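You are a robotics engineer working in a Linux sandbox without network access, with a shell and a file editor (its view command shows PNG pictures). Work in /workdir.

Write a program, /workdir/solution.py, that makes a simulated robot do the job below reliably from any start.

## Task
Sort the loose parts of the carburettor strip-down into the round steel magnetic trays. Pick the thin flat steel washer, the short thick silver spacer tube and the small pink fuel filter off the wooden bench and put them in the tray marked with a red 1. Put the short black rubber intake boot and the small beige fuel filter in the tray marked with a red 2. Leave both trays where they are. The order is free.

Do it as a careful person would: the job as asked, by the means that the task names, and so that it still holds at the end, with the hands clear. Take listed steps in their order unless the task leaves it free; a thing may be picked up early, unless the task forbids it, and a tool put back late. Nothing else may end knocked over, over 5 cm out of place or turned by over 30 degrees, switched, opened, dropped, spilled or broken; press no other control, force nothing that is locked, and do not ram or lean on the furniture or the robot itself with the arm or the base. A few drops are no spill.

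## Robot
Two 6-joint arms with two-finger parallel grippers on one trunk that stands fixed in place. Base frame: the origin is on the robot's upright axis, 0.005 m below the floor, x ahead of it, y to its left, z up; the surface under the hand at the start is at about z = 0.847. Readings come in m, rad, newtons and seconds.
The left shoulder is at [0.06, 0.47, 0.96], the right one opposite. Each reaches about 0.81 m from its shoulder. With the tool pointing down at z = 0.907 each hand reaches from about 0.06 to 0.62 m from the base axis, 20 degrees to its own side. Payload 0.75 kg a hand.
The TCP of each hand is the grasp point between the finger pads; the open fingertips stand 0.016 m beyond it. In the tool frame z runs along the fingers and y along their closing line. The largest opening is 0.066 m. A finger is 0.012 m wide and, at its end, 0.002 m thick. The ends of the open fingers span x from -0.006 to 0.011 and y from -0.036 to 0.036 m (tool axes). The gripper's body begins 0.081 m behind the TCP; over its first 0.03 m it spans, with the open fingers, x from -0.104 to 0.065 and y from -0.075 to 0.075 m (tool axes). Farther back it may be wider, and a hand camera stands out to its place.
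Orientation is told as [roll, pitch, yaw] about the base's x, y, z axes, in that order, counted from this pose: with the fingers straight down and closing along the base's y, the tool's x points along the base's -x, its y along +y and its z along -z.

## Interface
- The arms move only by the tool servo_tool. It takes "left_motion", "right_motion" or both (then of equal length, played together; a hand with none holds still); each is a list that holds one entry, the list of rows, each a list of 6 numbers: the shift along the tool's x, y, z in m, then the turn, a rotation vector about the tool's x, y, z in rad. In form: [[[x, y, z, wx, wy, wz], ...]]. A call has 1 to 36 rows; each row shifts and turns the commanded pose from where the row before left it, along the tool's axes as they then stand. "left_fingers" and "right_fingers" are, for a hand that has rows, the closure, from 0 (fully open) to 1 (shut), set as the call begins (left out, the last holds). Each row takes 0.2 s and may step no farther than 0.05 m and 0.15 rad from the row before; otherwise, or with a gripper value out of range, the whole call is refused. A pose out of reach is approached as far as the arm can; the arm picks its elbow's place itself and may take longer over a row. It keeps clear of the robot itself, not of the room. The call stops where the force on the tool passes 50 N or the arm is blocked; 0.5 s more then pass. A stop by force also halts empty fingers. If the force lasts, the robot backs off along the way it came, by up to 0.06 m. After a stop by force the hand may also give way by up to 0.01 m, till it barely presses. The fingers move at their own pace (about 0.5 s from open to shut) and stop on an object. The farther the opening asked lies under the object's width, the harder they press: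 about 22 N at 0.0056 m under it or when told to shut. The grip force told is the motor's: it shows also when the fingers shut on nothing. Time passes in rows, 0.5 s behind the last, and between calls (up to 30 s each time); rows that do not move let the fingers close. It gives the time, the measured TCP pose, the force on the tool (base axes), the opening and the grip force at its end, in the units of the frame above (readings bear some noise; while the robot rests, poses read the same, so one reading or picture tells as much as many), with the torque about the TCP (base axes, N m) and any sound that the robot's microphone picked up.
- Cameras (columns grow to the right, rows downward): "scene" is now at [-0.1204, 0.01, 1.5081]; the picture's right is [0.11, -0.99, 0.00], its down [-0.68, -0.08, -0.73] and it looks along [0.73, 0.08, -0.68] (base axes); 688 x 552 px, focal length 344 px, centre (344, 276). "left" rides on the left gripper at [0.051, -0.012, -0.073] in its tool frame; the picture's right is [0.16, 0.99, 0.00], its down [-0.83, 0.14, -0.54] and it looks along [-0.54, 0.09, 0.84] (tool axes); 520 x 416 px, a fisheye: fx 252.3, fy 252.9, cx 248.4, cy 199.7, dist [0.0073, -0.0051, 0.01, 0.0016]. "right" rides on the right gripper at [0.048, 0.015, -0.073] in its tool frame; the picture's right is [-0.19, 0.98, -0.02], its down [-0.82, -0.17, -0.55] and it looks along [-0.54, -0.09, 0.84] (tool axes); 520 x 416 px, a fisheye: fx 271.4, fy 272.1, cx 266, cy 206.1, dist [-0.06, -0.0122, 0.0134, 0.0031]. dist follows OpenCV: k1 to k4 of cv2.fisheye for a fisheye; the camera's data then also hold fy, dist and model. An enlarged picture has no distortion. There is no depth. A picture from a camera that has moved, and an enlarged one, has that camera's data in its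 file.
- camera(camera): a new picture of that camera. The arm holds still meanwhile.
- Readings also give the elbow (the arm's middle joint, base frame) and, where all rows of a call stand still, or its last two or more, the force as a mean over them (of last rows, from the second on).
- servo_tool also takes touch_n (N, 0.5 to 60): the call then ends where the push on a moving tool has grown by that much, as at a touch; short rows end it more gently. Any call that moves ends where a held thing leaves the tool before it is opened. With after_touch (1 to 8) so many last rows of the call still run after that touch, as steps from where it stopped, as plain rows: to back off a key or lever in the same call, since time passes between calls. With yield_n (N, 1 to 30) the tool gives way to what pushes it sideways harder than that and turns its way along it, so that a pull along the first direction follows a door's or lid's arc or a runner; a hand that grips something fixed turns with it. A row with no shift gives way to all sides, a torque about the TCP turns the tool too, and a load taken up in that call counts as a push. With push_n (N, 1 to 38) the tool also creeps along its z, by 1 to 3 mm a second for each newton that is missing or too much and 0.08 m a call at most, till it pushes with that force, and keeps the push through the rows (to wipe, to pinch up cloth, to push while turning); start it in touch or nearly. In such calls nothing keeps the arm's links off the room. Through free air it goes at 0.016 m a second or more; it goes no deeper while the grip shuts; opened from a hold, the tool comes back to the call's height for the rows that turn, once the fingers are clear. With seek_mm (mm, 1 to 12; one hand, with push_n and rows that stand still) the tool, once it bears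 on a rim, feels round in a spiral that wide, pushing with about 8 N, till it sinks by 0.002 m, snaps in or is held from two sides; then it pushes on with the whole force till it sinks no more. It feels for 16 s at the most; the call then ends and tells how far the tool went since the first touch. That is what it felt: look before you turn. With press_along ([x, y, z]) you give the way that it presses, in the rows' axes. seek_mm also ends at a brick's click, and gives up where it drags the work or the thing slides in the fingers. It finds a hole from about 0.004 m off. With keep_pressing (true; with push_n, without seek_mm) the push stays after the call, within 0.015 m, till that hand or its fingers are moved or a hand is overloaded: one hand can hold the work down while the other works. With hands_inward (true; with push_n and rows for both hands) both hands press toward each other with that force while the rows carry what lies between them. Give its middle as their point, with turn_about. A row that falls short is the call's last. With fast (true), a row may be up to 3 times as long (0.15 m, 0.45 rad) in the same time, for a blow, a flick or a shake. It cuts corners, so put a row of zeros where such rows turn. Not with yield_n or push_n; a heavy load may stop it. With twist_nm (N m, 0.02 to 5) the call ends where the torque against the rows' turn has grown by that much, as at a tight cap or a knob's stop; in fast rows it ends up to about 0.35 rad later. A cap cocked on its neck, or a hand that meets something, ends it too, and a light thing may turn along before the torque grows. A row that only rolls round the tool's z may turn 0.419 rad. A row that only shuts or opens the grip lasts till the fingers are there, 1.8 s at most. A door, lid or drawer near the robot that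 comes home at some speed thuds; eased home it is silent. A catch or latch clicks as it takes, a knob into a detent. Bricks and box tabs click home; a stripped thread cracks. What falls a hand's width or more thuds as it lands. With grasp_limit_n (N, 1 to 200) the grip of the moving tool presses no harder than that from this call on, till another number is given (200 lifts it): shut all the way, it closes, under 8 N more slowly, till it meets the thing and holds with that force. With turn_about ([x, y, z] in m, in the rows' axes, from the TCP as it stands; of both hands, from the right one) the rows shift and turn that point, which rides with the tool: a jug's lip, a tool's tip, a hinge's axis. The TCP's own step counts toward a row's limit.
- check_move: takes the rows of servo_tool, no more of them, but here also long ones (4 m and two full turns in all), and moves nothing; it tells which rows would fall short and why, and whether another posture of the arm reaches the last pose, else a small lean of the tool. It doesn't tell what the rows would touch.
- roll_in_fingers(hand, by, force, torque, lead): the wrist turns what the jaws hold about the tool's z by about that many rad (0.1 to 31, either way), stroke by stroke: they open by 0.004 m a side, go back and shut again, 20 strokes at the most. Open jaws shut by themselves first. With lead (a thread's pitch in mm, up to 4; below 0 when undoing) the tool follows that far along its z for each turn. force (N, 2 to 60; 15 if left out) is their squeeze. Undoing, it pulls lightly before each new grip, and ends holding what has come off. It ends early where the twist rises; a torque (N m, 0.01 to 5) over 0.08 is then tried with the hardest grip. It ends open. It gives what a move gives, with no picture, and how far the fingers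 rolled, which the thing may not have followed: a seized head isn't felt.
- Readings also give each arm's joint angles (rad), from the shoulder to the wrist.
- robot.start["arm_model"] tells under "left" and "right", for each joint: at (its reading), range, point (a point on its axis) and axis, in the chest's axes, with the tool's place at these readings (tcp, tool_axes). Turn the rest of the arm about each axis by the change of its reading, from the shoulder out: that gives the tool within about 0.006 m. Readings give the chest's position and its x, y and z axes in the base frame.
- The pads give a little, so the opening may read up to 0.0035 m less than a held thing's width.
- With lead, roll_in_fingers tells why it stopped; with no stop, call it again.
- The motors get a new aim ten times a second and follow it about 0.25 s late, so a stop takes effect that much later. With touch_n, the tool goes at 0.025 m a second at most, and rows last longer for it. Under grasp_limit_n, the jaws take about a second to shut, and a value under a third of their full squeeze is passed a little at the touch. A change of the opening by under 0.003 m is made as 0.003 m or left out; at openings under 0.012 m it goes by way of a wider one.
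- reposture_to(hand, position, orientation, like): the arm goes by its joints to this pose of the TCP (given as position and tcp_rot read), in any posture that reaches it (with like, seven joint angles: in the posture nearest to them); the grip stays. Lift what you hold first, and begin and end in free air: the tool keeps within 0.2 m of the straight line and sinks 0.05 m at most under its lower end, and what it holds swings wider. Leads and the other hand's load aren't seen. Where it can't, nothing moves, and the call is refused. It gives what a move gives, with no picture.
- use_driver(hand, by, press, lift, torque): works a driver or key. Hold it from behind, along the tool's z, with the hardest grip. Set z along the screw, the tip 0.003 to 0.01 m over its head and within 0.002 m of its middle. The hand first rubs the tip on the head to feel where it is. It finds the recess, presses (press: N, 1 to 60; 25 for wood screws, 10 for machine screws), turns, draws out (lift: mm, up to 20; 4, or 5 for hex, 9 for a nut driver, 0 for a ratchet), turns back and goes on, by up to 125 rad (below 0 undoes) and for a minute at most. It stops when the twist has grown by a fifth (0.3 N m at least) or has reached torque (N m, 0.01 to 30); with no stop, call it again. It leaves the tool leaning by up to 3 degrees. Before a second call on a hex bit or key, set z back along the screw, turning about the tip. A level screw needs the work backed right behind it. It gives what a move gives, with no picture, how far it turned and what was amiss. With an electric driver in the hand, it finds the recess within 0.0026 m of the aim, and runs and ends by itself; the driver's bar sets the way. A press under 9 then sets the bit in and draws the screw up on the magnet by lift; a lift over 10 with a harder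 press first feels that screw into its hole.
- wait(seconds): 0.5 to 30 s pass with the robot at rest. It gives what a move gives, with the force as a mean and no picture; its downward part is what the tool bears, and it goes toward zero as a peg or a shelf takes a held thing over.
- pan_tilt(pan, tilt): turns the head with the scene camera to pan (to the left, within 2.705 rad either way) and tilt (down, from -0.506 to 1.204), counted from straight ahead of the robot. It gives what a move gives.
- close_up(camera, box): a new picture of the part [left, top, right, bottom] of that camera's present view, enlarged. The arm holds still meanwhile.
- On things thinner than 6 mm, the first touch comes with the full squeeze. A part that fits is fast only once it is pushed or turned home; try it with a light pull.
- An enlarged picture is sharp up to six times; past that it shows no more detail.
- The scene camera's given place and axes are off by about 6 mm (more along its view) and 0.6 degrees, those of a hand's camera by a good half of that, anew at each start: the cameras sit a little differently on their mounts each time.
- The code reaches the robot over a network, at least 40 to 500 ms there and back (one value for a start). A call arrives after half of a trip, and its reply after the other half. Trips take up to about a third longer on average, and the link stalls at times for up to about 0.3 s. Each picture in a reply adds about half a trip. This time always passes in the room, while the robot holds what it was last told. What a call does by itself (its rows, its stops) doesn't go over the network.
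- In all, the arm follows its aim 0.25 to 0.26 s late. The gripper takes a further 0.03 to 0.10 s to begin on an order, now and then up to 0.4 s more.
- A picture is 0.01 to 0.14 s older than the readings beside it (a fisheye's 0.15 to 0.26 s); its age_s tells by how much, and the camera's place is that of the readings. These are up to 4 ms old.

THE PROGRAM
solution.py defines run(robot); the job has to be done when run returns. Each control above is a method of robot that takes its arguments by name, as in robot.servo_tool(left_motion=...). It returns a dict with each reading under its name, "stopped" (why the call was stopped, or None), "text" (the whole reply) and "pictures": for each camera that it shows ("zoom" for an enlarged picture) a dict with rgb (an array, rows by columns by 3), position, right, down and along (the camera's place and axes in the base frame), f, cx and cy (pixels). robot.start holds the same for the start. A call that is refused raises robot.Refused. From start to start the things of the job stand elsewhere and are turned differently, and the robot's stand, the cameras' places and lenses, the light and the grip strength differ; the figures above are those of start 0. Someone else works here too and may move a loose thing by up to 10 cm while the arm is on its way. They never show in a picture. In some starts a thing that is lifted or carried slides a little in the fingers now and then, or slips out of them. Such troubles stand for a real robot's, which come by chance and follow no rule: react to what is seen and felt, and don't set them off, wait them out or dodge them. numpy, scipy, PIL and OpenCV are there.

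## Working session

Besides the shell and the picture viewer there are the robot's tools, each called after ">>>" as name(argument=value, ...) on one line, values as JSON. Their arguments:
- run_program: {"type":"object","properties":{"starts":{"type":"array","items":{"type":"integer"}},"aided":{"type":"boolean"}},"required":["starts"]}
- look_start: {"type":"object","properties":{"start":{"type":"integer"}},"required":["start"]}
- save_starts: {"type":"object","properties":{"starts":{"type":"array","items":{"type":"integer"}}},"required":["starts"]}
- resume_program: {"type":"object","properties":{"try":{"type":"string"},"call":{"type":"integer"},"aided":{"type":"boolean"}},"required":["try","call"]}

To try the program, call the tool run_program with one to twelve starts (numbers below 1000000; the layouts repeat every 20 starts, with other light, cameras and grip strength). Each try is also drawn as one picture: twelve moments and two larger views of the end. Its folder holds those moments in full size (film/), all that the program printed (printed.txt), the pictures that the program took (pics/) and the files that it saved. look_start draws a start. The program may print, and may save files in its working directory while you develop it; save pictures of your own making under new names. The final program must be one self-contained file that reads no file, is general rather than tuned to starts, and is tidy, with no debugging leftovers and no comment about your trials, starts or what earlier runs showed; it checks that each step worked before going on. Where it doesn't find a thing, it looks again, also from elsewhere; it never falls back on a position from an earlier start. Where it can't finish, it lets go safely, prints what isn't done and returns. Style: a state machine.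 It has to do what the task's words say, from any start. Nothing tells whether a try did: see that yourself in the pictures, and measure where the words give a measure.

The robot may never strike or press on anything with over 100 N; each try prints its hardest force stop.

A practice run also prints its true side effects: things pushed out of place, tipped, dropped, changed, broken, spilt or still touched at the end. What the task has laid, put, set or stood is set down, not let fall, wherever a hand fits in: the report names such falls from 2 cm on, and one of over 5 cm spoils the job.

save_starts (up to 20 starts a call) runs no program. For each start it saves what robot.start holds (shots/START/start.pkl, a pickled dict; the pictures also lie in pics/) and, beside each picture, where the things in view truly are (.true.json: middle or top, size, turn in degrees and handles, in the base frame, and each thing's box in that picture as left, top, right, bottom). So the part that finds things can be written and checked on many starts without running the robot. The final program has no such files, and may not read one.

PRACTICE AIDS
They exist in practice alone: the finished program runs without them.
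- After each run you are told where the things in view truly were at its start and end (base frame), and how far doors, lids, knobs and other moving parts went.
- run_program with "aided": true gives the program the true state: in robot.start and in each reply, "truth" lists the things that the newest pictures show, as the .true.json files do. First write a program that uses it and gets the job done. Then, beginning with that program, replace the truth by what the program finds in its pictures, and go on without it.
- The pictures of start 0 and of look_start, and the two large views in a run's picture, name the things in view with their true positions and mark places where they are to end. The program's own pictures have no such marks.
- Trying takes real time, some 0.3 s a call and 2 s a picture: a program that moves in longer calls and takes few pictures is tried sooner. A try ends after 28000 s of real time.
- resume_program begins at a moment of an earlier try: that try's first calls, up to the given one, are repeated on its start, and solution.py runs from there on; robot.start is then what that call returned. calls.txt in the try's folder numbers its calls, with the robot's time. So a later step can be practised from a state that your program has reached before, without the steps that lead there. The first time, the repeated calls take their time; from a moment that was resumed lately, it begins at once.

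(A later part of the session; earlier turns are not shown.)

View /workdir/v/final_a.png

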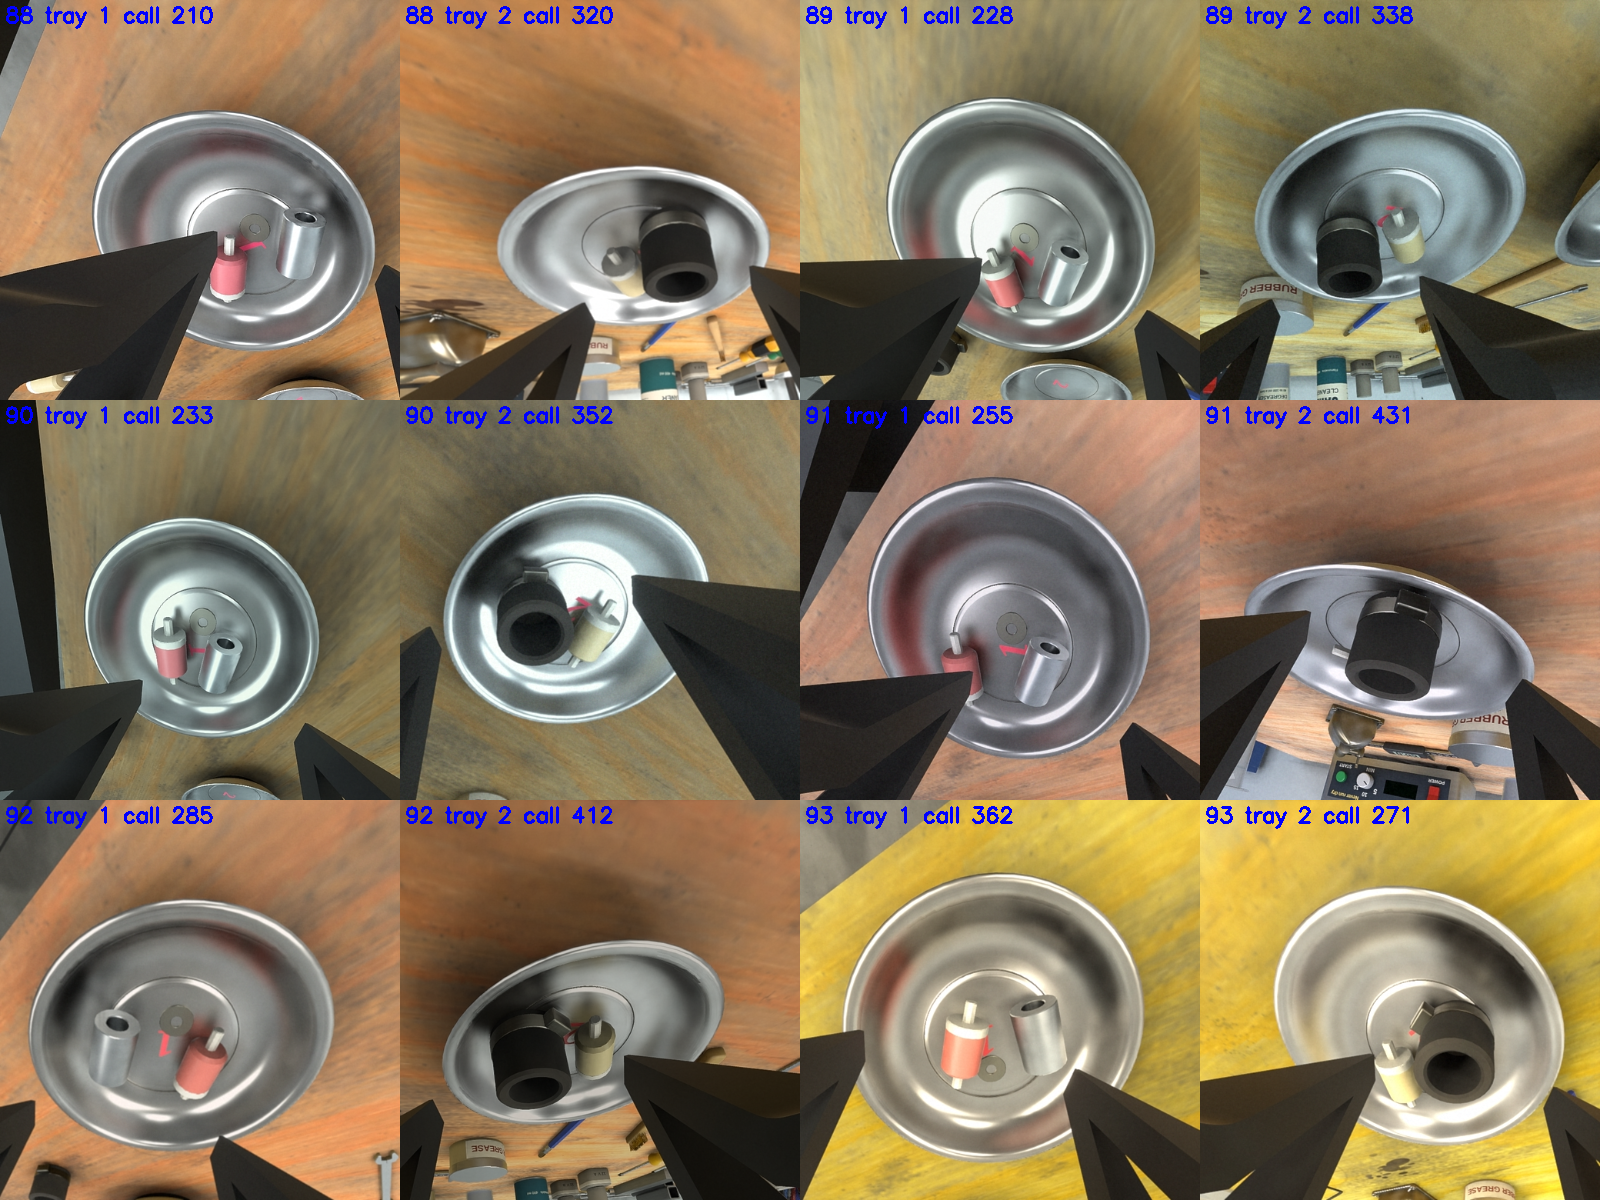

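View /workdir/v/final_b.png

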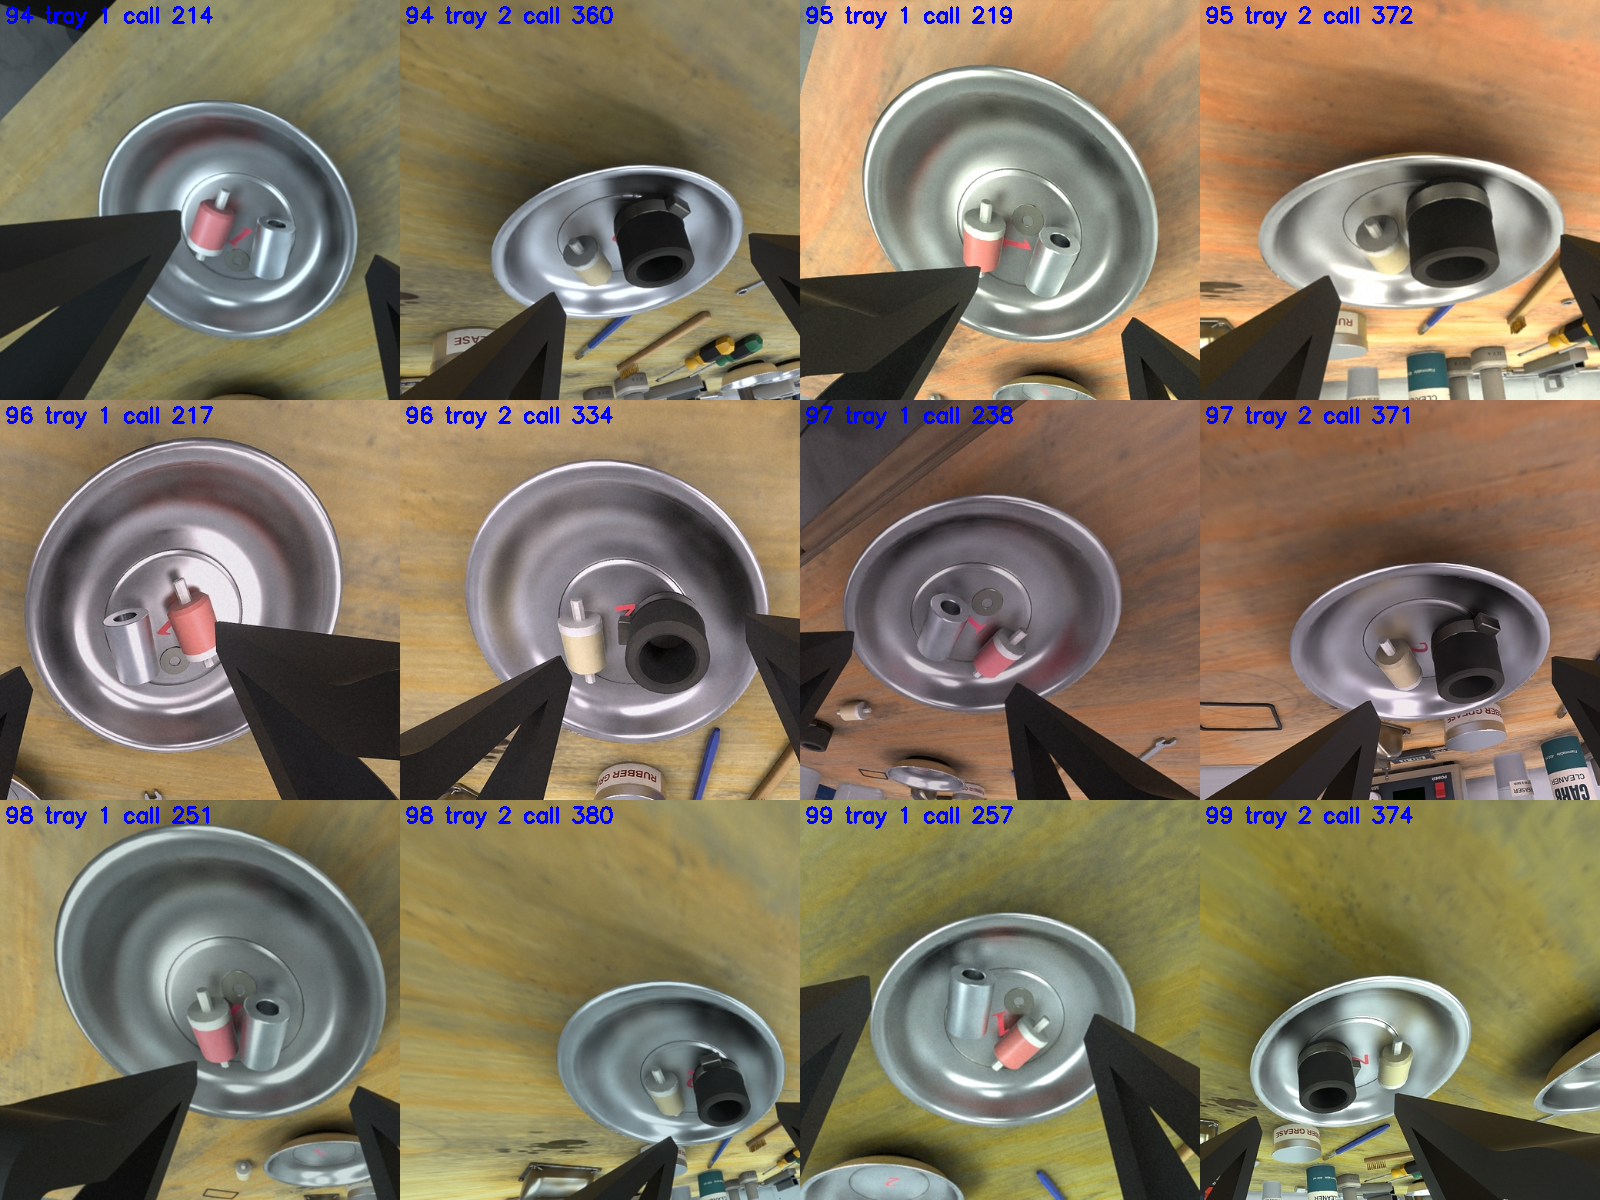

